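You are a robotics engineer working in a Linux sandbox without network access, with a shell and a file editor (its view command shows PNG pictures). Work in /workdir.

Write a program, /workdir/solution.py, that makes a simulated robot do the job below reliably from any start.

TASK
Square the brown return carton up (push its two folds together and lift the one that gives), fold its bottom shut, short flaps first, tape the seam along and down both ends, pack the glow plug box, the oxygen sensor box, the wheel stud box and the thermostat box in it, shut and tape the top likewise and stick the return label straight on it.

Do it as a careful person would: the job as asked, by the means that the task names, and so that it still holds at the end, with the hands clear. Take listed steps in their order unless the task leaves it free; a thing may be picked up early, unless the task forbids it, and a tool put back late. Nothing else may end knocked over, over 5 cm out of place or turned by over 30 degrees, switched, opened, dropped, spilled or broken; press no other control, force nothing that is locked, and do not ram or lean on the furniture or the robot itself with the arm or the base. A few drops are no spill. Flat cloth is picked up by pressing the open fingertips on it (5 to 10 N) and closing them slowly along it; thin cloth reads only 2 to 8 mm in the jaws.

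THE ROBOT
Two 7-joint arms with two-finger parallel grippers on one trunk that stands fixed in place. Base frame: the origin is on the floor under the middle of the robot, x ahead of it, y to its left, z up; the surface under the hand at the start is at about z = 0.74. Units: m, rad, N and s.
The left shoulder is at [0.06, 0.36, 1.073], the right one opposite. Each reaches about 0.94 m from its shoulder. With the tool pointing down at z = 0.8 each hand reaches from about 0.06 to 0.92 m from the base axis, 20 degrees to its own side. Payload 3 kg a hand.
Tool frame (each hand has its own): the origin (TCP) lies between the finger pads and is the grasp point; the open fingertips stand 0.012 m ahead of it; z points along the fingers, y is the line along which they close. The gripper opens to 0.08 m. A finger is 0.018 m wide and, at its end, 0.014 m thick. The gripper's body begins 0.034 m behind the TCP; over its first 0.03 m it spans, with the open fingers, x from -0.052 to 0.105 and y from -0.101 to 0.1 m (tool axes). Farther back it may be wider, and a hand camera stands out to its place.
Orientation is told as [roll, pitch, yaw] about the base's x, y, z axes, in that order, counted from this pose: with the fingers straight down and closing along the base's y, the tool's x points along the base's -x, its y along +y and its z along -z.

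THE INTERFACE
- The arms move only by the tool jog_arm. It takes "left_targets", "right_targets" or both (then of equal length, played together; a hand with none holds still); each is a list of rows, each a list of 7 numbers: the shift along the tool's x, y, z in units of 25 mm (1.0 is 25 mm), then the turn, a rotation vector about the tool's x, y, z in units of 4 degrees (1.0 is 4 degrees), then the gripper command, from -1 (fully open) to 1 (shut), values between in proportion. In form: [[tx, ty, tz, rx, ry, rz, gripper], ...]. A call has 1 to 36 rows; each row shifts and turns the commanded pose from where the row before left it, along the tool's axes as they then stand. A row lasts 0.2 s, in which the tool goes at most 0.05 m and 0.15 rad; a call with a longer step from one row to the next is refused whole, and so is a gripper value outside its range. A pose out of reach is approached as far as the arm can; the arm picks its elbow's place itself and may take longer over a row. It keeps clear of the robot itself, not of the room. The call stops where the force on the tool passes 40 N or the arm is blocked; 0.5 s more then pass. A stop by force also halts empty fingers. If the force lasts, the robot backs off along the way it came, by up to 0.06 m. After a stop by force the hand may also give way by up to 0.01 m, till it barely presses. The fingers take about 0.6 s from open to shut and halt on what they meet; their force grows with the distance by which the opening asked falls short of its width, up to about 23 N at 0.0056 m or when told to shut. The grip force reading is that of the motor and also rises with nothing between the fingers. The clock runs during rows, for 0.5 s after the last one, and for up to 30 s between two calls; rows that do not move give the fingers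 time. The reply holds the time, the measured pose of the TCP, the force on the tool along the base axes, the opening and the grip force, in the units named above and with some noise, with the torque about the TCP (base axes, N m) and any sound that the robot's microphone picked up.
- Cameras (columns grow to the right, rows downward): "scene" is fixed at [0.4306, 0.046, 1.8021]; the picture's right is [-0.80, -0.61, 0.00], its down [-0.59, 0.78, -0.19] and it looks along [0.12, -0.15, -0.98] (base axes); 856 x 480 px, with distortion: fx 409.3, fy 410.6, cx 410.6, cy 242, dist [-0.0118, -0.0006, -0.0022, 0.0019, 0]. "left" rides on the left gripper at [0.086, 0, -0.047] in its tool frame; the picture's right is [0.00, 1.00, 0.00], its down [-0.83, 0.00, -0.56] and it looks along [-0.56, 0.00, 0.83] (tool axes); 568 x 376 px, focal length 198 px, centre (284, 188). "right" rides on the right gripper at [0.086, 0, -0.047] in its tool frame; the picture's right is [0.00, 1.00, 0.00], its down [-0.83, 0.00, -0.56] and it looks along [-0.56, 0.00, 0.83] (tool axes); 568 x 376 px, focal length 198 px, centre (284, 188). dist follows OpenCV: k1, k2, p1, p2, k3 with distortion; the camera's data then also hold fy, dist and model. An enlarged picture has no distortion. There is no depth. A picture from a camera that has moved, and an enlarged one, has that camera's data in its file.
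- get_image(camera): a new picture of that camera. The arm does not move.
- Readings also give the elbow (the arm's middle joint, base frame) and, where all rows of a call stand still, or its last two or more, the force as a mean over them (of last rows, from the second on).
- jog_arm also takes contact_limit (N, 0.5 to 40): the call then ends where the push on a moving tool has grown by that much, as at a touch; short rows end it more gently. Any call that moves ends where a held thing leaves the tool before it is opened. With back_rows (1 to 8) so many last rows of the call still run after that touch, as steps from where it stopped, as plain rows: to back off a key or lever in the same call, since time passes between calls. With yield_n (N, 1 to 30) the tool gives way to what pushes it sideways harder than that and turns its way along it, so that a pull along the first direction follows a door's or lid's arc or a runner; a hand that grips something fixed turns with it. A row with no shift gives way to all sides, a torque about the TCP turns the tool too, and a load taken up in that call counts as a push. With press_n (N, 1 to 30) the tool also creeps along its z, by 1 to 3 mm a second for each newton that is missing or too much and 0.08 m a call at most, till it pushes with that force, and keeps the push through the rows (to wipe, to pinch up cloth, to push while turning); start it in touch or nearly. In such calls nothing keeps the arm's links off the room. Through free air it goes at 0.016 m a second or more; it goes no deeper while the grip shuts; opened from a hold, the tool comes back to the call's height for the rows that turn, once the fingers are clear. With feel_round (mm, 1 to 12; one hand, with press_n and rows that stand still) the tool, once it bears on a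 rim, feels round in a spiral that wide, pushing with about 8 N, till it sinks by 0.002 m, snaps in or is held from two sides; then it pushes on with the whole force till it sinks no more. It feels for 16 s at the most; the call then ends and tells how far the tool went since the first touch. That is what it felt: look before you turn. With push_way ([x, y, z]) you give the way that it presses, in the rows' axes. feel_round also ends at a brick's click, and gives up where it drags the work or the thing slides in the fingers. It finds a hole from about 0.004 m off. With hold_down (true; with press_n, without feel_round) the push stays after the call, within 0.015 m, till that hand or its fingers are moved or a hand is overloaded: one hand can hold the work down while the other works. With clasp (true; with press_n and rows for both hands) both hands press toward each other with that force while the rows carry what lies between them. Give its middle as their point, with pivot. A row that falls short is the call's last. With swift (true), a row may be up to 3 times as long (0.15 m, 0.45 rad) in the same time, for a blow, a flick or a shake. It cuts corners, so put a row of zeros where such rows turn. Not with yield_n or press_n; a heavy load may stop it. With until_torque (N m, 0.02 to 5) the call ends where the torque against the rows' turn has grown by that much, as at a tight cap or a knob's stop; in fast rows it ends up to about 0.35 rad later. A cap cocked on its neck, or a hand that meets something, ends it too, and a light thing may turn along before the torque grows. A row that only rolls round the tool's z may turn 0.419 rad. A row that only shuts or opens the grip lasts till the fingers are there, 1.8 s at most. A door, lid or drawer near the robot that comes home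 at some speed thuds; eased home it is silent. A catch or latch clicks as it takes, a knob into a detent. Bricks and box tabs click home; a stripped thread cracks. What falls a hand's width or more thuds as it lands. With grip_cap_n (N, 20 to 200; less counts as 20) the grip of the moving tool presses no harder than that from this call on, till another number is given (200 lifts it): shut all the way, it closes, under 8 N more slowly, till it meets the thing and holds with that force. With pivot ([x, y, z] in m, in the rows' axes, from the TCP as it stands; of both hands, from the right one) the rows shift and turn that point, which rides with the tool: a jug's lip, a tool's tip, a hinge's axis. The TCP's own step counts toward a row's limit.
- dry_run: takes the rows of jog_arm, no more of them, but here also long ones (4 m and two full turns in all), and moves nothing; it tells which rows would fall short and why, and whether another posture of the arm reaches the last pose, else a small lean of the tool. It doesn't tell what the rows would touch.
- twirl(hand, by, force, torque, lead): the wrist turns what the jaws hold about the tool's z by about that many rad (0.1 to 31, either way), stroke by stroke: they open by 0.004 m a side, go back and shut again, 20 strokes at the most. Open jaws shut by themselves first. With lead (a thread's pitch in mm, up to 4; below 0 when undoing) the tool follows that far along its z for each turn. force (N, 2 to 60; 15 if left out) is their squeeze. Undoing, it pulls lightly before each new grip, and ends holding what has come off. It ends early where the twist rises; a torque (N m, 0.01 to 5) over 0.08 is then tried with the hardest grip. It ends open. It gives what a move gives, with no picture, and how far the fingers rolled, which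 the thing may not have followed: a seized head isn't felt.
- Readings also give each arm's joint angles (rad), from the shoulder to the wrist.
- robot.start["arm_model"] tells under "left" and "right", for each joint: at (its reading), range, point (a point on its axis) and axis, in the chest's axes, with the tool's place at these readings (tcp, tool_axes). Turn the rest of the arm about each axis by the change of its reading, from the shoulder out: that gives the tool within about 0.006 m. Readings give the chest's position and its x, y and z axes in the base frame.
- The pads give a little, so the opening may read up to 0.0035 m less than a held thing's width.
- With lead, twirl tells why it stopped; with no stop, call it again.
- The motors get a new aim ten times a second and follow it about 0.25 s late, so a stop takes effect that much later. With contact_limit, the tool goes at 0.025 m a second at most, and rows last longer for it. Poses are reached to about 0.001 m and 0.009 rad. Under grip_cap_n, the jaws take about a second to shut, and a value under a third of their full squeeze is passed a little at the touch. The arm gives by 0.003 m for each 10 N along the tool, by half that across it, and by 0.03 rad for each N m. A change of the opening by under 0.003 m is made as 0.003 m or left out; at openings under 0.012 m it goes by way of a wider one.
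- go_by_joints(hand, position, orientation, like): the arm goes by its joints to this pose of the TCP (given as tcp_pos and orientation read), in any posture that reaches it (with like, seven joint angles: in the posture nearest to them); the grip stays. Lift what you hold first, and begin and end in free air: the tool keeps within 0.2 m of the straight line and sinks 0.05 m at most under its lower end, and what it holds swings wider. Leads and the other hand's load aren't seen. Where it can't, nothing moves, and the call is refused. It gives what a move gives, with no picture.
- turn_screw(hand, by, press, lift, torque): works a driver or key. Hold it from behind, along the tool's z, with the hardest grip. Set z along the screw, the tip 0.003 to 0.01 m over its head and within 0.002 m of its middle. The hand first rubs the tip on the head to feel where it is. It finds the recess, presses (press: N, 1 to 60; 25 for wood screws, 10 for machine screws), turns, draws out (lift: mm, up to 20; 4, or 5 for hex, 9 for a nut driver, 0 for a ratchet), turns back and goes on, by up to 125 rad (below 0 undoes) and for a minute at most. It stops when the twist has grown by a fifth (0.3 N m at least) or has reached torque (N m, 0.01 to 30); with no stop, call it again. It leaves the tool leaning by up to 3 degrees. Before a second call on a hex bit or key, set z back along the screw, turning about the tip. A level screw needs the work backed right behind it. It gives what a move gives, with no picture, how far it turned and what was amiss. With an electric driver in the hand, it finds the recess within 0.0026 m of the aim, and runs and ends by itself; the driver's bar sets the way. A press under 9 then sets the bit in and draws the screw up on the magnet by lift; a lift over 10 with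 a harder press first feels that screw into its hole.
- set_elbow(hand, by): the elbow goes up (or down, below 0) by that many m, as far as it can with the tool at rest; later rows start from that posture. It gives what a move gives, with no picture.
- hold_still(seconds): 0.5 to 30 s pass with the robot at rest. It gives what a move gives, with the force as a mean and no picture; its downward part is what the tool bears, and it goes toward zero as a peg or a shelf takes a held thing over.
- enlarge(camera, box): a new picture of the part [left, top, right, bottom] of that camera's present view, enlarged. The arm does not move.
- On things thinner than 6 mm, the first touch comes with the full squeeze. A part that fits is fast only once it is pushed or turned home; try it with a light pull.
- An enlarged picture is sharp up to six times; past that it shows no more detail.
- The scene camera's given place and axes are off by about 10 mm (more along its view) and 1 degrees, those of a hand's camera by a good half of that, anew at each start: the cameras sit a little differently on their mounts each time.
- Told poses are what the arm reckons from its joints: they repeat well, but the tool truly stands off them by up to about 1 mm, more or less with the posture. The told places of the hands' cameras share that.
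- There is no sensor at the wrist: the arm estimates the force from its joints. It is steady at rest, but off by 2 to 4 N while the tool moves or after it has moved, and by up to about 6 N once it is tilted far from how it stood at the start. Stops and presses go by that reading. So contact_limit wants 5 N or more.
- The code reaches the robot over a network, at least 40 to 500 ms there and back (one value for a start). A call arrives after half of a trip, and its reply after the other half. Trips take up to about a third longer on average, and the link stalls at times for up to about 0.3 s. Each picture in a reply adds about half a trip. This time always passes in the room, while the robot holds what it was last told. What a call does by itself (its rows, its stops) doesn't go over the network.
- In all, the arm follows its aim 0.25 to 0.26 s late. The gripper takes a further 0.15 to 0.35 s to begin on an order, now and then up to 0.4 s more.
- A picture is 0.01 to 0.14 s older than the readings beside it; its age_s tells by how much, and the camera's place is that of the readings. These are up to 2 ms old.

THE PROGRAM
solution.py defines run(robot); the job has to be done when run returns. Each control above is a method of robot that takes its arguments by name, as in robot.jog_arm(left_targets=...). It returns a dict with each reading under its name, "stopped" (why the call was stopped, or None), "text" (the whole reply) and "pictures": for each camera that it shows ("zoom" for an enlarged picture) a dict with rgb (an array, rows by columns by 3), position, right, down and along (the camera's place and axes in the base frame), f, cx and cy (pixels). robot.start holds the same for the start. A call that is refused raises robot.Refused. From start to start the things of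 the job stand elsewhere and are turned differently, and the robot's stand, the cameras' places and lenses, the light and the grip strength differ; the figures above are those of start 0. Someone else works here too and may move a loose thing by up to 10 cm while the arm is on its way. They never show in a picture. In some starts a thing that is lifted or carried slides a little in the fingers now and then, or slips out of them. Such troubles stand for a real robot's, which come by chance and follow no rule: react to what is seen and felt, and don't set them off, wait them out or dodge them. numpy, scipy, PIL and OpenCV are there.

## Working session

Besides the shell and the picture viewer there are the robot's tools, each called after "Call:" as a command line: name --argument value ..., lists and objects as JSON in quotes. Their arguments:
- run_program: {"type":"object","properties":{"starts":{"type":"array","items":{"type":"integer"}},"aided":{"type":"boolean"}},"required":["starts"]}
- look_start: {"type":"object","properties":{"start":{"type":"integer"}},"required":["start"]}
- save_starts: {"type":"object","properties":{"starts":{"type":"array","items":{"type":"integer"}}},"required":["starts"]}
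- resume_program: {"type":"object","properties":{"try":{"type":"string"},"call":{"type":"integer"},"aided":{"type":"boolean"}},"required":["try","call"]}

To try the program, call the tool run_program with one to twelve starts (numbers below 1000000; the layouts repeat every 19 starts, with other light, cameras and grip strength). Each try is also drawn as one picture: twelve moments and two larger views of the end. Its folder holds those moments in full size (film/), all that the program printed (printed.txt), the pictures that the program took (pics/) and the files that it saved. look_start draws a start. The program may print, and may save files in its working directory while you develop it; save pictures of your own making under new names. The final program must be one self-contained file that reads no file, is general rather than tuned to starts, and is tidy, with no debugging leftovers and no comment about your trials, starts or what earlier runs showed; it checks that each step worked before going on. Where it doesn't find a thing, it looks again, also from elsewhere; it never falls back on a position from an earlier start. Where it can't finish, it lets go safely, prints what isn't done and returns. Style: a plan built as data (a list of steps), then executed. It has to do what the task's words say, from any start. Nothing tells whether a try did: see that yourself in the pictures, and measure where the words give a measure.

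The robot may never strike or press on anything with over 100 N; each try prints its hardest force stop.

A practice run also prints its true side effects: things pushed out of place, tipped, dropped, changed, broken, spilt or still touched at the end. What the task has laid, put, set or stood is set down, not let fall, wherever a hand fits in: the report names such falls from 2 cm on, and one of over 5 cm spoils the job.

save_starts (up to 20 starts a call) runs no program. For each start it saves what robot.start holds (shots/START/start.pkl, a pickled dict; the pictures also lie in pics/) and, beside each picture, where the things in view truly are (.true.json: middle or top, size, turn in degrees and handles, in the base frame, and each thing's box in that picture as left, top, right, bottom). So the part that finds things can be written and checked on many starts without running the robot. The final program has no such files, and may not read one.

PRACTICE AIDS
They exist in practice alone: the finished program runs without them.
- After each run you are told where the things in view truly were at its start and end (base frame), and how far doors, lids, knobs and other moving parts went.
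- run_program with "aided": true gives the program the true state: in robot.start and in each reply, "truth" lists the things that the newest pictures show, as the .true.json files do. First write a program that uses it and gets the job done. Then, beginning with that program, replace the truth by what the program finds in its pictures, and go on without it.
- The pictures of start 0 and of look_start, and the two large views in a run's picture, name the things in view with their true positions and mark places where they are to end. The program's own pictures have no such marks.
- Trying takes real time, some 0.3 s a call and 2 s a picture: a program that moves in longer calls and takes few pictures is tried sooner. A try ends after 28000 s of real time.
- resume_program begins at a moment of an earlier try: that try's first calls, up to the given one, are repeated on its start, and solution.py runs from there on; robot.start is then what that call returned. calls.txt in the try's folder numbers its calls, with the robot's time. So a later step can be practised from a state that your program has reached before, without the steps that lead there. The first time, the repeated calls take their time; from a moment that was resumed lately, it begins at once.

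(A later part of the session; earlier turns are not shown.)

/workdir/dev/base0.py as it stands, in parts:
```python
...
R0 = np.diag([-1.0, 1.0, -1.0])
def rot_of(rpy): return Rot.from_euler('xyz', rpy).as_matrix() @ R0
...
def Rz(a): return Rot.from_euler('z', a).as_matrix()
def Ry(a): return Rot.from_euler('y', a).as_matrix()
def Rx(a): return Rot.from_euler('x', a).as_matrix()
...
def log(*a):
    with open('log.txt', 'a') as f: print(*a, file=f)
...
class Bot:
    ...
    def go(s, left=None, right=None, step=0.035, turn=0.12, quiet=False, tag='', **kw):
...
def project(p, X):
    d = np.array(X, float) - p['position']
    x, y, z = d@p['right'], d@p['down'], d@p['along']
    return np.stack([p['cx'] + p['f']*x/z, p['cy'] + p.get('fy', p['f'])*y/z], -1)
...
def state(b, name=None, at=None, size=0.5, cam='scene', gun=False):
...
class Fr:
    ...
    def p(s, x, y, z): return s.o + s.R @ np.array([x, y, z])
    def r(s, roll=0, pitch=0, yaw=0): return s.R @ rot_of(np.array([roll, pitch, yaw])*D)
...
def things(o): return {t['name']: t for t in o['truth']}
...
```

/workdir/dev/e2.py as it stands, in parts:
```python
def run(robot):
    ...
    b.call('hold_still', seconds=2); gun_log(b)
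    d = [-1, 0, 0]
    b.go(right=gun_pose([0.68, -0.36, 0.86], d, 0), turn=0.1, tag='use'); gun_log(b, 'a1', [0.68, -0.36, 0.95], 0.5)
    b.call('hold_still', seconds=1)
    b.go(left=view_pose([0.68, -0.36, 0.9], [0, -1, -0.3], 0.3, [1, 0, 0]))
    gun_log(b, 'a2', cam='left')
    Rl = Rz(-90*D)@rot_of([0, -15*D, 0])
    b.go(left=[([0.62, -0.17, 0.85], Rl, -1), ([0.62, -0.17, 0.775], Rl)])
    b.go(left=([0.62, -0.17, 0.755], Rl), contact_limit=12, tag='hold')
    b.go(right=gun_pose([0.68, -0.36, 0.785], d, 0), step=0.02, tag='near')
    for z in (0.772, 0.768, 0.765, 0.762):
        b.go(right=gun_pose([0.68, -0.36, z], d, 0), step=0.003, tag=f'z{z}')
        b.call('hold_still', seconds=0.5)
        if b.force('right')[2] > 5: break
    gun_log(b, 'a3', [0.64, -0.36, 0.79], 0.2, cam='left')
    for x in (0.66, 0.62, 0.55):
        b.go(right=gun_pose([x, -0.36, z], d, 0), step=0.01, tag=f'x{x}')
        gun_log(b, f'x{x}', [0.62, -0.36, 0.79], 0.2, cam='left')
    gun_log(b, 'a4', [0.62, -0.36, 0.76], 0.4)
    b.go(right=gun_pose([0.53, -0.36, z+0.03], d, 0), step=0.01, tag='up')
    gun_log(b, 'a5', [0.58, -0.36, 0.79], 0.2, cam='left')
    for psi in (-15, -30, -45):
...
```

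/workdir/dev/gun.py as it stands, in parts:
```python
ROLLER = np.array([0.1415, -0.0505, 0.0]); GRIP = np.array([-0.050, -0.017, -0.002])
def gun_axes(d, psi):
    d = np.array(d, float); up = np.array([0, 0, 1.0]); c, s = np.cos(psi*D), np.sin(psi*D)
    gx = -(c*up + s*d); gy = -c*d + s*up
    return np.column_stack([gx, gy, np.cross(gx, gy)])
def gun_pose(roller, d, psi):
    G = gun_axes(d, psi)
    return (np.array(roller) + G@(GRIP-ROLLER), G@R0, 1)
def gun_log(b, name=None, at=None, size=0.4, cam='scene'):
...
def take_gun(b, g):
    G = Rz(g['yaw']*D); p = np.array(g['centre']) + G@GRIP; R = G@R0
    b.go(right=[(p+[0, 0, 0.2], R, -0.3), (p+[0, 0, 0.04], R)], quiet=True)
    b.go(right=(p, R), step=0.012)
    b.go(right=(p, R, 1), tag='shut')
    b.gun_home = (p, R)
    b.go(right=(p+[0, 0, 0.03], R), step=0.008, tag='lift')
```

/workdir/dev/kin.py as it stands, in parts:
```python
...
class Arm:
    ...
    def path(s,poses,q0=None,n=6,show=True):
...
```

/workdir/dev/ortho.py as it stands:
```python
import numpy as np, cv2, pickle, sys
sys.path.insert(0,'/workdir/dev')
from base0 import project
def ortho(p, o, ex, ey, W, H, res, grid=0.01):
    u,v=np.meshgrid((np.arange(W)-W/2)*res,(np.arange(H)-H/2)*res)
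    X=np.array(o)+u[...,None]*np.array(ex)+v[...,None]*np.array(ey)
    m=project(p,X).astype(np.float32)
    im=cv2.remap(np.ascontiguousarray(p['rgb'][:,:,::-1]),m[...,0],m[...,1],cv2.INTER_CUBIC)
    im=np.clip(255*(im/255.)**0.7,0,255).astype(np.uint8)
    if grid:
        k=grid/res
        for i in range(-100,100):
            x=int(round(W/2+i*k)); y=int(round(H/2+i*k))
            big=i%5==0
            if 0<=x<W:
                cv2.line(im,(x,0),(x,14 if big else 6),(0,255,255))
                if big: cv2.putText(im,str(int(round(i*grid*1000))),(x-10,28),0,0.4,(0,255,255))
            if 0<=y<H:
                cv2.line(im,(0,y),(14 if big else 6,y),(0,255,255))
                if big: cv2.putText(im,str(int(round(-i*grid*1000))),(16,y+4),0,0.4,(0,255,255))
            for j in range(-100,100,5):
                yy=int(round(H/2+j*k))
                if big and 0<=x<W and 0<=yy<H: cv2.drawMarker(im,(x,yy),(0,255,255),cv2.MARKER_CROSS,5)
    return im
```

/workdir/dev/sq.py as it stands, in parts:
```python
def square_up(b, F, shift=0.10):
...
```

View /workdir/view/a.png

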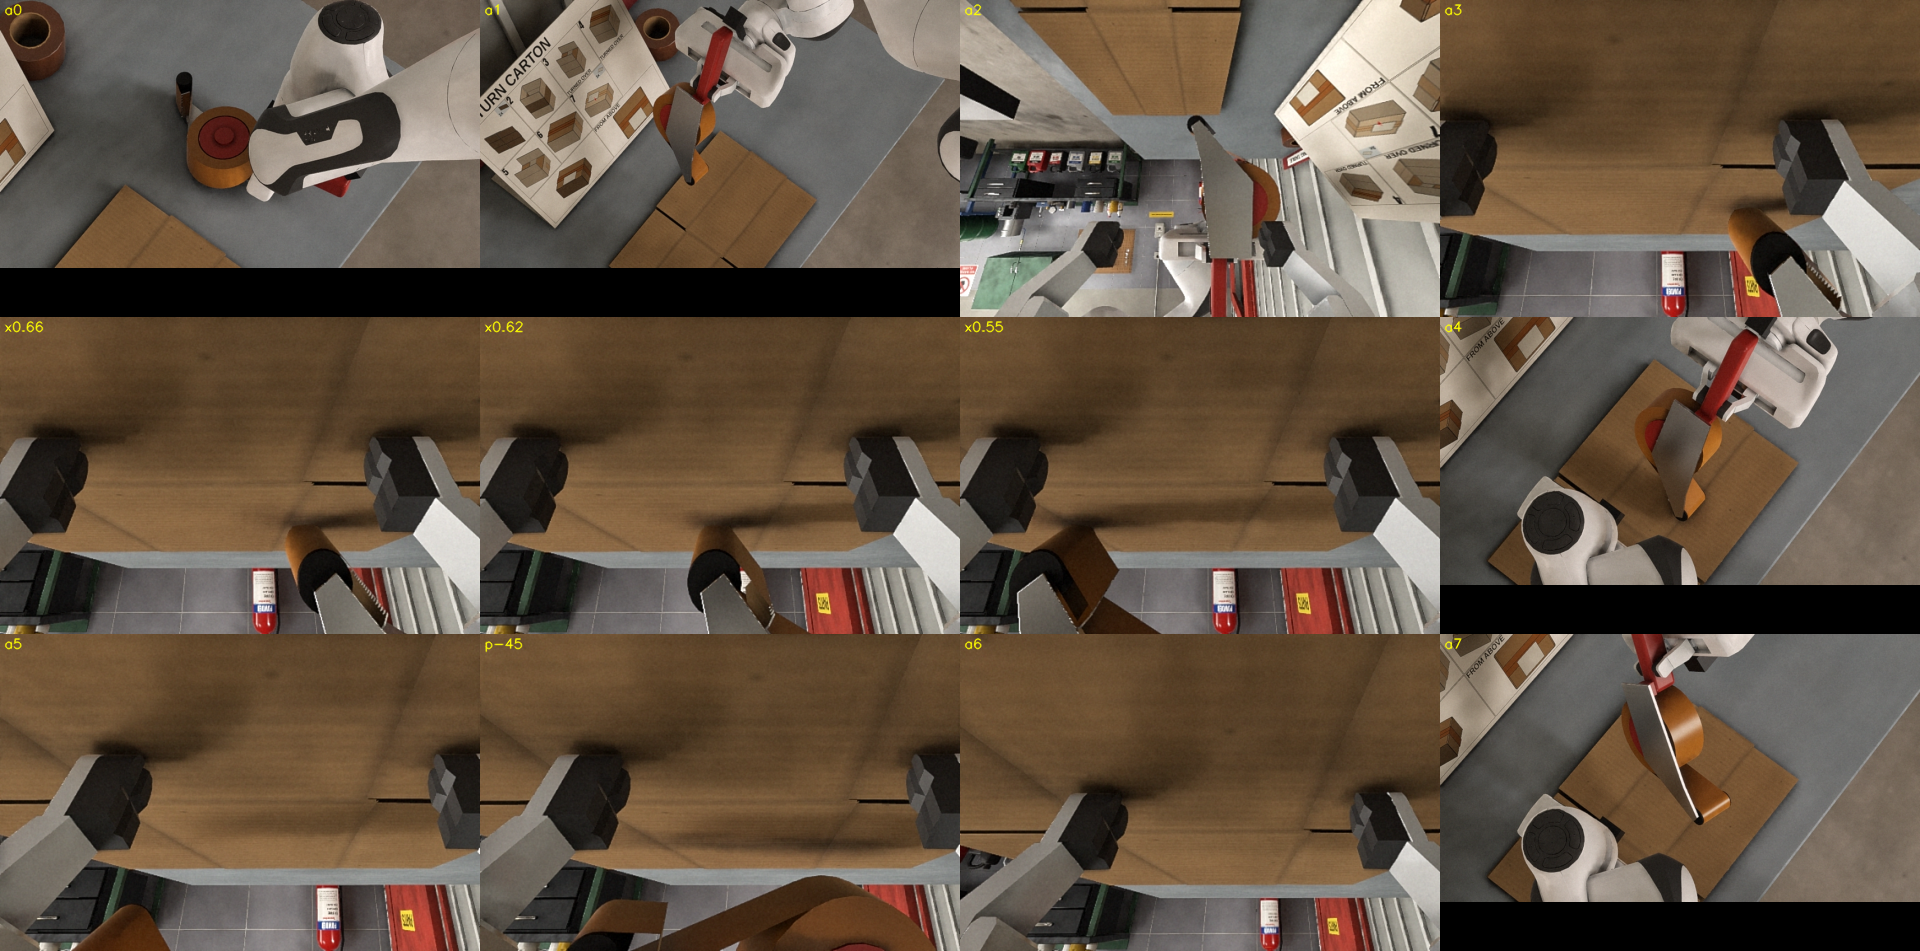

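```bash
cd /workdir/dev; python - <<'E'
s=open('gun.py').read()
s=s.replace("def gun_axes","GRASP = rot_of([0, -20*D, 0])\ndef gun_axes").replace("G@R0, 1)","G@GRASP, 1)").replace("R = G@R0","R = G@GRASP")
open('gun.py','w').write(s)
s=open('e2.py').read()
s=s.replace("""contact_limit=12, tag='hold')
""","""contact_limit=8, tag='hold')
    b.go(left=(b.cmd['left'][0]-[0, 0, 0.004], Rl), step=0.002, tag='hold')
""").replace("(0.772, 0.768, 0.765, 0.762)","(0.770, 0.767, 0.765, 0.763, 0.761)").replace("> 5: break","> 4: break")
open('e2.py','w').write(s)
E
cat base0.py gun.py e2.py > ../solution.py
```

```text
(no output)
```

Call:
run_program --starts '[0]' --aided true

```text
start 0: the program ran to its end; ended at 80 s after 55 calls; force stops 1, the hardest at 40 N; side effects: pr carton left is still touched; picture: runs/015_start0/film.png
truly, at the start (base frame, m): brown return carton middle [0.6, -0.165, 0.742], turned -90.0 degrees; glow plug box middle [0.655, 0.221, 0.754], turned 79.0 degrees; brown return carton inside top [0.555, -0.165, 0.828], turned -90.0 degrees; oxygen sensor box middle [0.597, 0.029, 0.762], turned 47.0 degrees; wheel stud box middle [0.492, 0.152, 0.76], turned 50.0 degrees; thermostat box middle [0.486, 0.035, 0.765], turned 131.0 degrees; return label middle [0.705, 0.095, 0.815], turned -90.0 degrees; brown return carton back wall middle [0.6, -0.335, 0.752], turned to 178.0 degrees (shut 90.0, open 0.0); brown return carton back bottom flap middle [0.506, -0.335, 0.752], turned to 0.0 degrees (shut 90.0, open 0.0); brown return carton back top flap middle [0.694, -0.335, 0.752], turned to 0.0 degrees (shut 90.0, open 0.0); brown return carton front bottom flap middle [0.506, -0.165, 0.742], turned to 0.0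 degrees (shut 90.0, open 0.0); label feeder middle [0.731, 0.095, 0.777], turned -90.0 degrees; brown return carton left wall middle [0.6, -0.13, 0.749], turned to 2.0 degrees (shut 90.0, open 0.0); red tape gun middle [0.613, -0.588, 0.769], turned 5.0 degrees; brown return carton left bottom flap middle [0.51, -0.13, 0.749], turned to 0.0 degrees (shut 90.0, open 0.0); brown return carton front top flap middle [0.694, -0.165, 0.742], turned to 0.0 degrees (shut 90.0, open 0.0)
truly, at the end (base frame, m): glow plug box middle [0.655, 0.221, 0.754], turned 79.0 degrees; brown return carton inside top [0.557, -0.166, 0.829], turned -90.0 degrees; oxygen sensor box middle [0.597, 0.029, 0.762], turned 47.0 degrees; wheel stud box middle [0.492, 0.152, 0.76], turned 50.0 degrees; return label middle [0.705, 0.095, 0.815], turned -90.0 degrees; brown return carton left wall middle [0.601, -0.131, 0.749], turned to 2.0 degrees (shut 90.0, open 0.0); brown return carton front top flap middle [0.695, -0.165, 0.742], turned to 0.0 degrees (shut 90.0, open 0.0); brown return carton left top flap middle [0.691, -0.13, 0.748], turned to 0.3 degrees (shut 90.0, open 0.0); brown return carton front bottom flap middle [0.508, -0.167, 0.742], turned to 0.0 degrees (shut 90.0, open 0.0); brown return carton left bottom flap middle [0.511, -0.132, 0.749], turned to 0.0 degrees (shut 90.0, open 0.0); brown return carton back wall middle [0.603, -0.336, 0.752], turned to 178.0 degrees (shut 90.0, open 0.0); brown return carton back top flap middle [0.697, -0.335, 0.751], turned to 0.4 degrees (shut 90.0, open 0.0); brown return carton back bottom flap middle [0.509, -0.337, 0.751], turned to 0.4 degrees (shut 90.0, open 0.0); red tape gun middle [0.471, -0.36, 0.792], turned -180.0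 degrees; label feeder middle [0.731, 0.095, 0.777], turned -90.0 degrees; leaflet middle [0.979, -0.25, 0.873], turned -90.0 degrees
truly, parts that move: brown return carton back wall turns from 90 (shut) to 0 (open) degrees: 178 at the start, 178 to 178 on the way, 178 at the end; brown return carton back bottom flap turns from 90 (shut) to 0 (open) degrees: 0 at the start, 0 to 0.5 on the way, 0.4 at the end; brown return carton back top flap turns from 90 (shut) to 0 (open) degrees: 0 at the start, 0 to 0.5 on the way, 0.4 at the end; brown return carton front bottom flap turns from 90 (shut) to 0 (open) degrees: 0 at the start, 0 to 0 on the way, 0 at the end; brown return carton left wall turns from 90 (shut) to 0 (open) degrees: 2 at the start, 2 to 2 on the way, 2 at the end; brown return carton left bottom flap turns from 90 (shut) to 0 (open) degrees: 0 at the start, 0 to 0 on the way, 0 at the end; brown return carton front top flap turns from 90 (shut) to 0 (open) degrees: 0 at the start, 0 to 0 on the way, 0 at the end; brown return carton left top flap turns from 90 (shut) to 0 (open) degrees: 0 at the start, 0 to 0.3 on the way, 0.3 at the end
```

```bash
cd /workdir/dev; ./L | grep -v "hold_still l" | sed 's/bbf=.*//'; ./M 4 480 a2 a3 x0.66 x0.62 x0.55 a4 a5 p-15 p-30 p-45 a6 a7
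```

```text
#2  r e=[0.0,0.2,0.5] a=0.2 F=[-1.1,0.2,0.7] gap=0.052
#3 shut r e=[-0.1,0.2,0.6] a=0.3 F=[-0.7,-0.3,1.4] gap=0.022
#4 lift r e=[0.1,-0.0,-0.4] a=0.2 F=[-1.1,-1.1,-3.2] gap=0.022
#6   S a0 
      gun in tool: centre [-48.0, 17.0, 16.0] handle [40.0, -0.0, -16.0] foot [0.768, 0.827]
#7  r e=[0.7,-0.3,0.6] a=0.4 F=[-0.9,-2.4,-3.1] gap=0.022
#8   S None 
      gun in tool: centre [-48.0, 17.0, 16.0] handle [40.0, 0.0, -16.0] foot [1.02, 1.078]
#9 hold_still r e=[0.9,-0.2,0.5] a=0.4 F=[-1.8,-2.2,-2.3] gap=0.022
#10   S None 
      gun in tool: centre [-48.0, 17.0, 15.0] handle [40.0, 0.0, -16.0] foot [1.019, 1.078]
#11 use r e=[0.3,0.2,0.3] a=0.3 F=[-3.3,-0.8,-2.0] gap=0.022
#12   S a1 
      gun in tool: centre [-49.0, 17.0, 15.0] handle [40.0, 0.0, -17.0] foot [0.847, 1.155]
#13 hold_still r e=[0.1,0.0,0.3] a=0.4 F=[-3.0,-1.3,-1.5] gap=0.022
#14  l e=[-0.2,0.1,0.7] a=0.4 F=[1.5,1.0,-0.8] gap=0.08
#15   S a2 
      gun in tool: centre [-49.0, 17.0, 16.0] handle [40.0, 0.0, -16.0] foot [0.848, 1.155]
#16  l e=[-0.2,-0.1,-0.1] a=0.2 F=[0.1,0.2,-0.6] gap=0.08
#17 hold l e=[-0.2,0.6,10.7] a=0.2 F=[1.7,0.4,1.1] gap=0.08
   ! stopped in row 1 (left hand): the force on the tool changed by as much as was asked; the commanded pose now lies on the row's line, as far along as the tool got
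#18 hold l e=[0.3,-0.4,3.8] a=0.0 F=[-0.8,2.1,7.4] gap=0.08
#19 near r e=[0.4,0.5,0.5] a=0.2 F=[-3.5,-1.2,-1.3] gap=0.022
#20 z0.77 r e=[0.4,0.9,0.8] a=0.2 F=[-3.6,-1.6,0.0] gap=0.022
#21 hold_still r e=[0.4,0.8,1.1] a=0.2 F=[-3.6,-1.6,0.1] gap=0.022
#22 z0.767 r e=[0.6,0.4,1.0] a=0.2 F=[-2.0,-0.1,-2.2] gap=0.022
#23 hold_still r e=[0.6,0.4,1.1] a=0.2 F=[-2.0,-0.1,-2.2] gap=0.022
#24 z0.765 r e=[0.7,0.7,0.9] a=0.2 F=[-2.4,-0.2,-1.4] gap=0.022
#25 hold_still r e=[0.7,0.6,1.0] a=0.2 F=[-2.4,-0.2,-1.4] gap=0.022
#26 z0.763 r e=[0.8,0.7,2.7] a=0.2 F=[-2.6,-0.1,3.3] gap=0.022
#27 hold_still r e=[0.8,0.5,2.6] a=0.2 F=[-2.3,-0.2,5.5] gap=0.022
#29   S a3 
      gun in tool: centre [-48.0, 17.0, 16.0] handle [40.0, -0.0, -16.0] foot [0.753, 1.06]
#30 x0.66 r e=[-0.5,0.5,3.0] a=0.2 F=[-2.8,-0.9,6.0] gap=0.022
#32   S x0.66 
      gun in tool: centre [-48.0, 17.0, 16.0] handle [39.0, -0.0, -16.0] foot [0.753, 1.06]
#33 x0.62 r e=[-0.1,-0.1,2.7] a=0.4 F=[-2.3,0.1,7.0] gap=0.022
#35   S x0.62 
      gun in tool: centre [-49.0, 17.0, 16.0] handle [40.0, 0.0, -16.0] foot [0.752, 1.06]
#36 x0.55 r e=[0.2,0.0,2.7] a=0.2 F=[-1.8,-0.3,7.1] gap=0.0218
#38   S x0.55 
      gun in tool: centre [-49.0, 17.0, 16.0] handle [40.0, 0.0, -16.0] foot [0.753, 1.06]
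#39   S a4 
      gun in tool: centre [-49.0, 17.0, 16.0] handle [40.0, 0.0, -16.0] foot [0.753, 1.06]
#40 up r e=[0.0,-0.2,0.7] a=0.2 F=[-2.4,-1.7,-0.2] gap=0.022
#42   S a5 
      gun in tool: centre [-48.0, 17.0, 16.0] handle [40.0, 1.0, -16.0] foot [0.781, 1.088]
#43 psi-15 r e=[0.4,0.0,-0.0] a=0.5 F=[-4.3,-0.3,-1.3] gap=0.022
#45   S p-15 
      gun in tool: centre [-48.0, 17.0, 16.0] handle [40.0, -0.0, -16.0] foot [0.752, 1.081]
#46 psi-30 r e=[-0.2,-0.3,0.5] a=0.3 F=[-4.2,-0.8,-1.6] gap=0.022
#48   S p-30 
      gun in tool: centre [-48.0, 17.0, 16.0] handle [40.0, -0.0, -17.0] foot [0.726, 1.055]
#49 psi-45 r e=[-27.7,0.5,32.4] a=11.7 F=[-3.4,-1.7,3.3] gap=0.0304
   ! stopped in row 3 (left hand): the force on the tool passed its limit at 40 N (the readings are from after the stop); the commanded pose is now the measured one
#51   S p-45 
      gun in tool: centre [-213.0, -80.0, 75.0] handle [-173.0, 6.0, 60.0] foot [0.688, 0.897]
#52 up r e=[-0.1,0.1,0.7] a=0.3 F=[-2.2,-0.6,2.2] gap=0.0
#54   S a6 
      gun in tool: centre [-261.0, -18.0, 93.0] handle [-205.0, 57.0, 73.0] foot [0.688, 0.897]
#55   S a7 
      gun in tool: centre [-261.0, -18.0, 93.0] handle [-205.0, 57.0, 73.0] foot [0.688, 0.897]
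```

View /workdir/view/a.png

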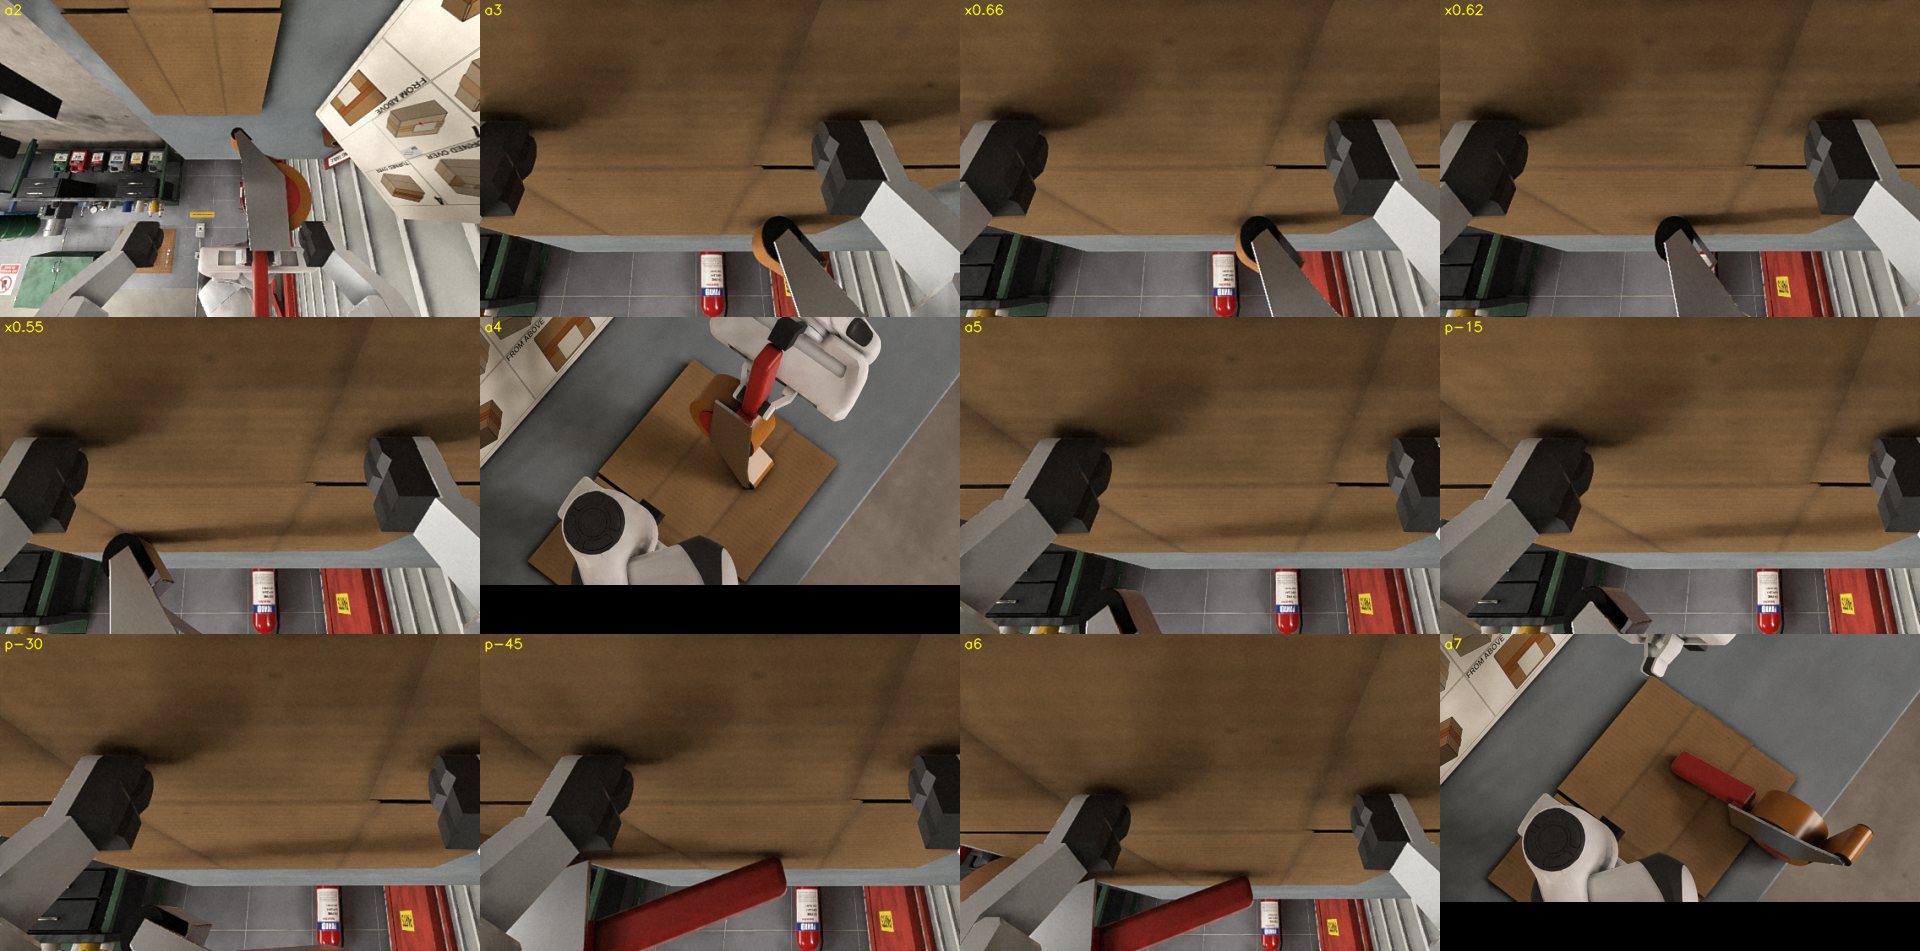

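```bash
cd /workdir
cat > /tmp/t.py <<'E'
import sys,json; sys.path.insert(0,'/workdir/dev')
from ortho import *
ims=[]
for s in range(19):
    S=pickle.load(open(f'/workdir/shots/{s}/start.pkl','rb')); p=S['pictures']['scene']
    im=ortho(p,[0.7,-0.2,0.74],[0,-1,0],[-1,0,0],390,290,0.0035,grid=None)
    for x in (0.4,0.6,0.8,1.0):
        for y in (0.2,0,-0.2,-0.4,-0.6): cv2.drawMarker(im,(int(195+(-0.2-y)/0.0035),int(145+(0.7-x)/0.0035)),(0,255,255),cv2.MARKER_CROSS,5)
    cv2.putText(im,str(s),(5,20),0,0.7,(0,255,255),2); ims.append(im)
    print(s,np.round(p['position'],2),np.round(p['along'],2),round(p['f']),end='; ')
ims.append(ims[0]*0)
cv2.imwrite('/workdir/view/a.png',np.vstack([np.hstack(ims[i:i+5]) for i in range(0,20,5)]))
E
python /tmp/t.py
```

```text
0 [0.43 0.05 1.8 ] [ 0.12 -0.15 -0.98] 409; 1 [0.47 0.22 1.78] [ 0.15 -0.21 -0.97] 394; 2 [0.25 0.3  2.14] [ 0.23 -0.21 -0.95] 654; 3 [0.01 0.43 1.99] [ 0.43 -0.38 -0.82] 654; 4 [ 0.29 -0.04  1.77] [ 0.37 -0.09 -0.93] 550; 5 [ 0.36 -0.04  1.76] [ 0.27 -0.07 -0.96] 452; 6 [0.27 0.16 1.76] [ 0.1  -0.28 -0.96] 452; 7 [0.14 0.16 2.09] [ 0.27 -0.14 -0.95] 588; 8 [ 0.58 -0.37  1.8 ] [ 0.11  0.27 -0.96] 582; 9 [0.22 0.31 2.07] [ 0.32 -0.27 -0.91] 654; 10 [ 0.51 -0.06  1.8 ] [ 0.2  -0.02 -0.98] 591; 11 [ 0.19 -0.06  1.78] [ 0.3   0.02 -0.95] 517; 12 [0.39 0.1  1.78] [ 0.15 -0.25 -0.96] 387; 13 [ 0.51 -0.28  1.8 ] [ 0.15  0.19 -0.97] 654; 14 [0.42 0.1  1.81] [ 0.15 -0.08 -0.99] 401; 15 [0.28 0.01 1.92] [ 0.24 -0.14 -0.96] 524; 16 [0.53 0.14 1.76] [ 0.06 -0.25 -0.97] 466; 17 [0.28 0.14 1.93] [ 0.27 -0.29 -0.92] 541; 18 [ 0.44 -0.06  1.8 ] [ 0.24  0.01 -0.97] 654; 
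```

View /workdir/view/a.png

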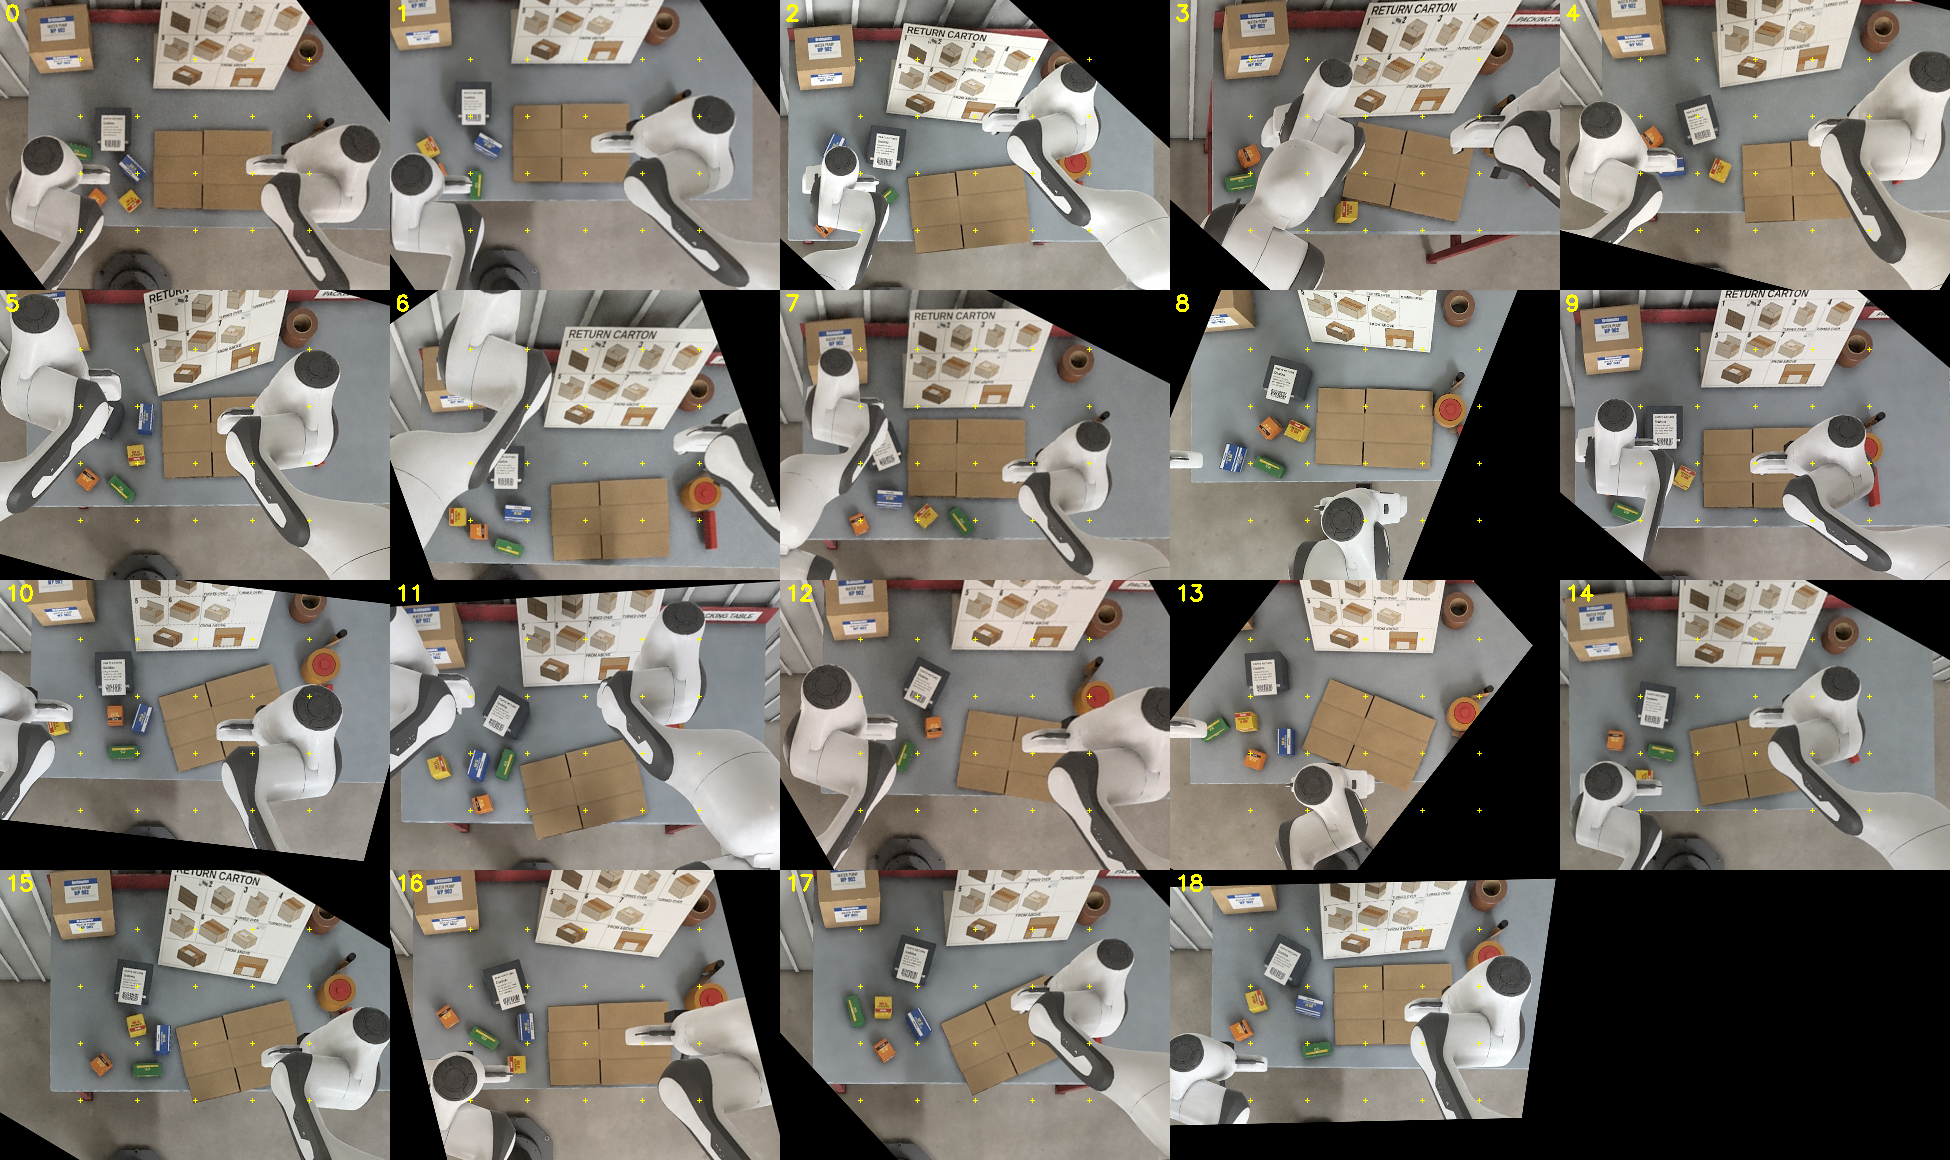

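```bash
cd /workdir/dev; cat > tum.py <<'E'
def overbend(b, F, H):
    b.go(right=[H(t, b.press) for t in (105, 115, 125, 135)], step=0.012, tag='135')
    b.go(right=[H(t, b.press-0.003) for t in (125, 115, 105, 95)]+[H(90, -0.012), F.tip(0, -0.28, 0.14, F.r(0,-15,90)), F.tip(0, -0.34, 0.2, F.r(0,0,90))], step=0.015)
def stand_up(b, C0, K, skew=10, hand='left'):
    """C0: frame under the lying tube's middle; K: frame under the standing one."""
    sg = 1 if hand == 'left' else -1
    Rt = Rx(skew*D)@rot_of([0, -60*D, 0])
    g = np.array([-0.112, sg*0.122, 0]) + Rx(skew*D)@[0, 0, 0.02]
    def at(phi, o, a, lift=0.0):
        R = Rz(a)@Ry(phi*D); c = np.array(o) + [0, 0, 0.137*np.sin(phi*D)+0.088*np.cos(phi*D)+lift]
        return (c + R@g, R@Rt)
    p, R = at(0, C0.o, C0.a)
    back = C0.R@[-0.05, 0, 0.0]
    b.go(**{hand: [(p+back*2+[0, 0, 0.15], R, -0.2), (p+back, R)]}, quiet=True)
    b.go(**{hand: (p, R)}, step=0.015)
    b.go(**{hand: (p, R, 1)}, tag='shut'); state(b)
    a1 = K.a + 90*D
    b.go(**{hand: [at(ph, C0.o+(K.o-C0.o)*ph/90, C0.a) for ph in (10, 20, 30, 45)]}, step=0.015, turn=0.08, tag='45'); state(b, 't45', K.p(0, 0, 0.1), 0.6)
    b.go(**{hand: [at(ph, C0.o+(K.o-C0.o)*ph/90, C0.a) for ph in (60, 70, 80, 90)]}, step=0.015, turn=0.08, tag='90'); state(b, 't90', K.p(0, 0, 0.1), 0.6)
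    b.go(**{hand: [at(90, K.o, a, 0.002) for a in np.linspace(C0.a, a1, 5)[1:]]+[at(90, K.o, a1)]}, step=0.015, turn=0.08, tag='yaw'); state(b)
    p, R = at(90, K.o, a1)
    b.go(**{hand: [(p, R, 0), (p, R, 0), (p, R, 0), (p+[0, 0, 0.06], R)]}, step=0.02)
def flap_pose(K, out, a, r, lean, inward, z0, grip=1, along=0.0):
    """out: unit vector in K from the middle to the wall; a: flap angle, + inward."""
    out = np.array(out, float); up = np.array([0, 0, 1.0]); long = abs(out[1]) > 0.5
    h = out*(0.087 if long else 0.122) + up*(z0 if long else z0-0.0035) + along*np.cross(up, out)
    u = up*np.cos(a*D) - out*np.sin(a*D); n = (out*np.cos(a*D) + up*np.sin(a*D))*(1 if inward else -1)
    tz = -up*np.cos(lean*D) - out*np.sin(lean*D); tx = out*np.cos(lean*D) - up*np.sin(lean*D)
    tip = h + u*r + n*(0.002 + 0.009*abs(n@tx))
    R = K.R@np.column_stack([tx, np.cross(tz, tx), tz])
    return (K.p(*tip) - R[:, 2]*0.012, R, grip)
def up_of(w, dz): return (w[0]+[0, 0, dz], w[1], w[2])
E
cat > e3.py <<'E'
def run(robot):
    b = Bot(robot)
    T = things(robot.start)
    c = T['brown return carton']
    F = Fr(c['centre'], (c['yaw']+90)*D)
    H = square_up(b, F)
    overbend(b, F, H)
    S = state(b, 'e0', F.p(0, -0.1, 0.05), 0.6)
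    c = S['brown return carton']; F = Fr(c['centre'], (c['yaw']+90)*D)
    C0 = Fr(F.p(0, -0.015, 0), F.a); K = Fr([0.62, -0.26], -30*D)
    b.go(right=([0.45, -0.6, 1.05], rot_of([0, 0, 0])), quiet=True)
    stand_up(b, C0, K)
    b.go(left=([0.5, 0.1, 1.12], rot_of([0, 0, 0])), quiet=True)
    S = state(b, 'up', K.p(0, 0, 0.1), 0.6)
    for t in S.values():
        if 'carton' in t['name']: log(t['name'][20:], np.round(K.R.T@(np.array(t.get('centre', t.get('top')))-K.o), 3), t.get('axis'), t.get('size'))
    log('RESUME', b.n)
E
cat base0.py sq.py tum.py e3.py > ../solution.py
```

```text
(no output)
```

Call:
run_program --starts '[12]' --aided true

```text
start 12: the program ran to its end; ended at 61 s after 40 calls; force stops 1, the hardest at 45 N; side effects: none; picture: runs/016_start12/film.png
truly, at the start (base frame, m): brown return carton middle [0.596, -0.26, 0.742], turned -98.0 degrees; glow plug box middle [0.579, 0.056, 0.754], turned -21.0 degrees; brown return carton inside top [0.552, -0.253, 0.828], turned -98.0 degrees; oxygen sensor box middle [0.533, 0.187, 0.762], turned 28.0 degrees; wheel stud box middle [0.679, -0.04, 0.76], turned 98.0 degrees; thermostat box middle [0.667, 0.234, 0.765], turned -20.0 degrees; return label middle [0.792, 0.004, 0.815], turned -116.0 degrees; brown return carton left wall middle [0.601, -0.225, 0.749], turned to 2.0 degrees (shut 90.0, open 0.0); brown return carton left bottom flap middle [0.512, -0.212, 0.749], turned to 0.0 degrees (shut 90.0, open 0.0); brown return carton front bottom flap middle [0.503, -0.246, 0.742], turned to 0.0 degrees (shut 90.0, open 0.0); brown return carton back wall middle [0.571, -0.428, 0.752], turned to 178.0 degrees (shut 90.0, open 0.0); brown return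 carton back bottom flap middle [0.479, -0.414, 0.752], turned to 0.0 degrees (shut 90.0, open 0.0); brown return carton left top flap middle [0.69, -0.238, 0.749], turned to 0.0 degrees (shut 90.0, open 0.0); brown return carton front top flap middle [0.689, -0.274, 0.742], turned to 0.0 degrees (shut 90.0, open 0.0); brown return carton back top flap middle [0.664, -0.442, 0.752], turned to 0.0 degrees (shut 90.0, open 0.0); label feeder middle [0.815, -0.007, 0.777], turned -116.0 degrees
truly, at the end (base frame, m): brown return carton middle [0.611, -0.237, 0.895], turned -57.0 degrees; glow plug box middle [0.579, 0.056, 0.754], turned -21.0 degrees; brown return carton inside top [0.687, -0.198, 0.942], turned -57.0 degrees; oxygen sensor box middle [0.533, 0.187, 0.762], turned 28.0 degrees; wheel stud box middle [0.679, -0.04, 0.76], turned 98.0 degrees; thermostat box middle [0.667, 0.234, 0.765], turned -20.0 degrees; return label middle [0.792, 0.004, 0.815], turned -116.0 degrees; brown return carton left bottom flap middle [0.632, -0.117, 1.006], turned to -1.4 degrees (shut 90.0, open 0.0); brown return carton left wall middle [0.626, -0.103, 0.918], turned to 80.0 degrees (shut 90.0, open 0.0); brown return carton left top flap middle [0.619, -0.087, 0.829], turned to -0.6 degrees (shut 90.0, open 0.0); brown return carton front bottom flap middle [0.617, -0.253, 0.988], turned to 0.2 degrees (shut 90.0, open 0.0); brown return carton back bottom flap middle [0.777, -0.186, 0.988], turned to 1.0 degrees (shut 90.0, open 0.0); red tape gun middle [0.75, -0.6, 0.769], turned 29.0 degrees; brown return carton right bottom flap middle [0.762, -0.32, 0.962], turned to 0.0 degrees (shut 90.0, open 0.0); brown return carton back wall middle [0.77, -0.17, 0.895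], turned to 100.0 degrees (shut 90.0, open 0.0)
truly, parts that move: brown return carton left wall turns from 90 (shut) to 0 (open) degrees: 2 at the start, 2 to 135 on the way, 80 at the end; brown return carton left bottom flap turns from 90 (shut) to 0 (open) degrees: 0 at the start, -7.9 to 0 on the way, -1.4 at the end; brown return carton front bottom flap turns from 90 (shut) to 0 (open) degrees: 0 at the start, 0 to 0.2 on the way, 0.2 at the end; brown return carton back wall turns from 90 (shut) to 0 (open) degrees: 178 at the start, 45 to 178 on the way, 100 at the end; brown return carton back bottom flap turns from 90 (shut) to 0 (open) degrees: 0 at the start, 0 to 1.3 on the way, 1 at the end; brown return carton left top flap turns from 90 (shut) to 0 (open) degrees: 0 at the start, -1.6 to 0 on the way, -0.6 at the end; brown return carton front top flap turns from 90 (shut) to 0 (open) degrees: 0 at the start, 0 to 8.6 on the way, 8.6 at the end; brown return carton back top flap turns from 90 (shut) to 0 (open) degrees: 0 at the start, 0 to 0 on the way, 0 at the end
```

```bash
cd /workdir/dev; ./L | tail -42; ./M 4 480 e0 t45 t90 up
```

```text
#6   S None bbf=0 btf=0 bw=98.2 fbf=0.2 lbf=0 ltf=0 lw=81.9 rbf=0 root=[0.584,-0.355,0.765] yaw=-98.0 tilt=11 rtf=-0
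#7 hook-0.03 r e=[-0.4,-1.2,1.1] a=0.3 F=[-1.5,-4.1,-0.9] gap=0.0
#8   S None bbf=0 btf=0 bw=93.5 fbf=0.2 lbf=0 ltf=0 lw=86.5 rbf=0 root=[0.584,-0.357,0.757] yaw=-98.0 tilt=7 rtf=-0
#9 hook-0.015 r e=[-0.1,-1.4,0.8] a=0.3 F=[-1.7,-2.2,-0.6] gap=0.0
#10   S None bbf=0 btf=0 bw=89.4 fbf=0.2 lbf=0 ltf=0 lw=90.6 rbf=0 root=[0.584,-0.359,0.75] yaw=-98.0 tilt=4 rtf=-0
#11 hook-0.008 r e=[-1.2,-0.8,0.1] a=0.3 F=[-1.5,-4.3,-0.1] gap=0.0
#12   S None bbf=0 btf=0 bw=87.4 fbf=0.2 lbf=0 ltf=0 lw=92.6 rbf=0 root=[0.584,-0.359,0.746] yaw=-98.0 tilt=2 rtf=-0
#13 hook-0.004 r e=[-0.5,-0.9,0.6] a=0.3 F=[-1.1,-3.5,0.3] gap=0.0
#14   S None bbf=0 btf=0 bw=85.6 fbf=0.2 lbf=0 ltf=0 lw=94.4 rbf=0 root=[0.584,-0.359,0.742] yaw=-98.0 tilt=0 rtf=-0
#15 hook-0.001 r e=[-1.2,-0.7,1.0] a=0.3 F=[-1.3,-4.2,1.2] gap=0.0
#16   S None bbf=0 btf=0 bw=85.6 fbf=0.2 lbf=0 ltf=0 lw=94.4 rbf=0 root=[0.584,-0.359,0.742] yaw=-98.0 tilt=0 rtf=-0
#17 hook0.002 r e=[-1.1,-1.0,1.8] a=0.2 F=[-2.6,-4.2,1.9] gap=0.0
#18   S None bbf=0 btf=0 bw=85.7 fbf=0.2 lbf=0 ltf=0 lw=94.3 rbf=0 root=[0.584,-0.359,0.742] yaw=-98.0 tilt=0 rtf=-0
#19 hook0.005 r e=[-0.0,-0.8,4.4] a=0.3 F=[-1.3,-2.5,7.2] gap=0.0
#20   S None bbf=0 btf=0 bw=85.7 fbf=0.2 lbf=0 ltf=0 lw=94.3 rbf=0 root=[0.584,-0.36,0.742] yaw=-98.0 tilt=0 rtf=-0
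#23 135 r e=[0.3,-0.9,4.1] a=0.3 F=[-1.8,-6.7,8.7] gap=0.0
#24  r e=[-0.4,-0.6,0.4] a=0.3 F=[-0.8,-0.8,-0.6] gap=0.0
#26   S e0 bbf=0 btf=0 bw=111 fbf=0.2 ftf=0.1 lw=69 rbf=0 root=[0.584,-0.364,0.742] yaw=-98.0 tilt=0
#29  l e=[-0.1,0.2,0.0] a=0.3 F=[-2.8,-0.9,-2.1] gap=0.0483
#30 shut l e=[0.1,0.6,-0.1] a=0.5 F=[-2.7,-0.3,0.1] gap=0.0054
#31   S None bbf=0.1 btf=0 bw=107.5 fbf=0.2 ftf=1.2 lbf=-2.8 ltf=0 lw=72.5 rbf=0 root=[0.591,-0.349,0.742] yaw=-95.0 tilt=0
#32 45 l e=[-0.3,-0.5,0.4] a=0.4 F=[-0.7,-2.3,-2.5] gap=0.0034
#33   S t45 bbf=0.9 btf=0 bw=107 fbf=0.2 ftf=2.3 lbf=-7.8 ltf=0 lw=73 rbf=0 root=[0.561,-0.29,0.835] yaw=-88.0 tilt=44
#34 90 l e=[-53.7,-23.0,21.8] a=22.8 F=[-0.3,-1.3,-0.9] gap=0.0034
   ! left hand out of reach, approached as far as the arm can: row 7 (row 7: the arm is stretched; short by 0.007 m and 0.052 rad)
#35   S t90 bbf=1.2 btf=0 bw=115.8 fbf=0.2 ftf=2.2 lbf=-7.9 ltf=0 lw=64.2 rbf=0 root=[0.567,-0.256,0.865] yaw=-81.0 tilt=66
#36 yaw l e=[74.7,16.4,20.8] a=70.5 F=[-0.3,-2.1,0.9] gap=0.0034
   ! left hand out of reach, approached as far as the arm can: row 1 (row 1: the arm is stretched; short by 0.004 m and 0.052 rad)
#37   S None bbf=1.3 btf=0 bw=116.4 fbf=0.2 ftf=2.2 lbf=-7.9 ltf=0 lw=63.6 rbf=0 root=[0.566,-0.256,0.866] yaw=-80.0 tilt=67
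#38  l e=[16.6,2.1,-28.9] a=15.1 F=[0.5,-2.4,4.7] gap=0.0405
   ! stopped in row 11 (left hand): the force on the tool passed its limit at 45 N (the readings are from after the stop); the commanded pose is now the measured one
#40   S up bbf=1 bw=100 fbf=0.2 lbf=-1.4 ltf=-0.6 lw=80 rbf=0 root=[0.611,-0.237,0.895] yaw=-57.0 tilt=88
 [-0.019  0.015  0.155] None [0.24, 0.101, 0.004]
inside [0.027 0.087 0.202] None [0.228, 0.158]
left bottom flap [-0.061  0.13   0.266] [0.92, 0.38, 0.0] None
left wall [-0.073  0.139  0.178] [0.07, -0.17, 0.98] None
left top flap [-0.087  0.149  0.089] [-0.92, -0.38, 0.0] None
front bottom flap [-0.006  0.005  0.248] [-0.53, 0.83, 0.18] None
back bottom flap [0.099 0.143 0.248] [0.53, -0.83, -0.18] None
right bottom flap [0.153 0.019 0.222] [-0.92, -0.38, 0.0] None
back wall [0.085 0.153 0.155] [0.07, -0.17, 0.98] None
RESUME 40
```

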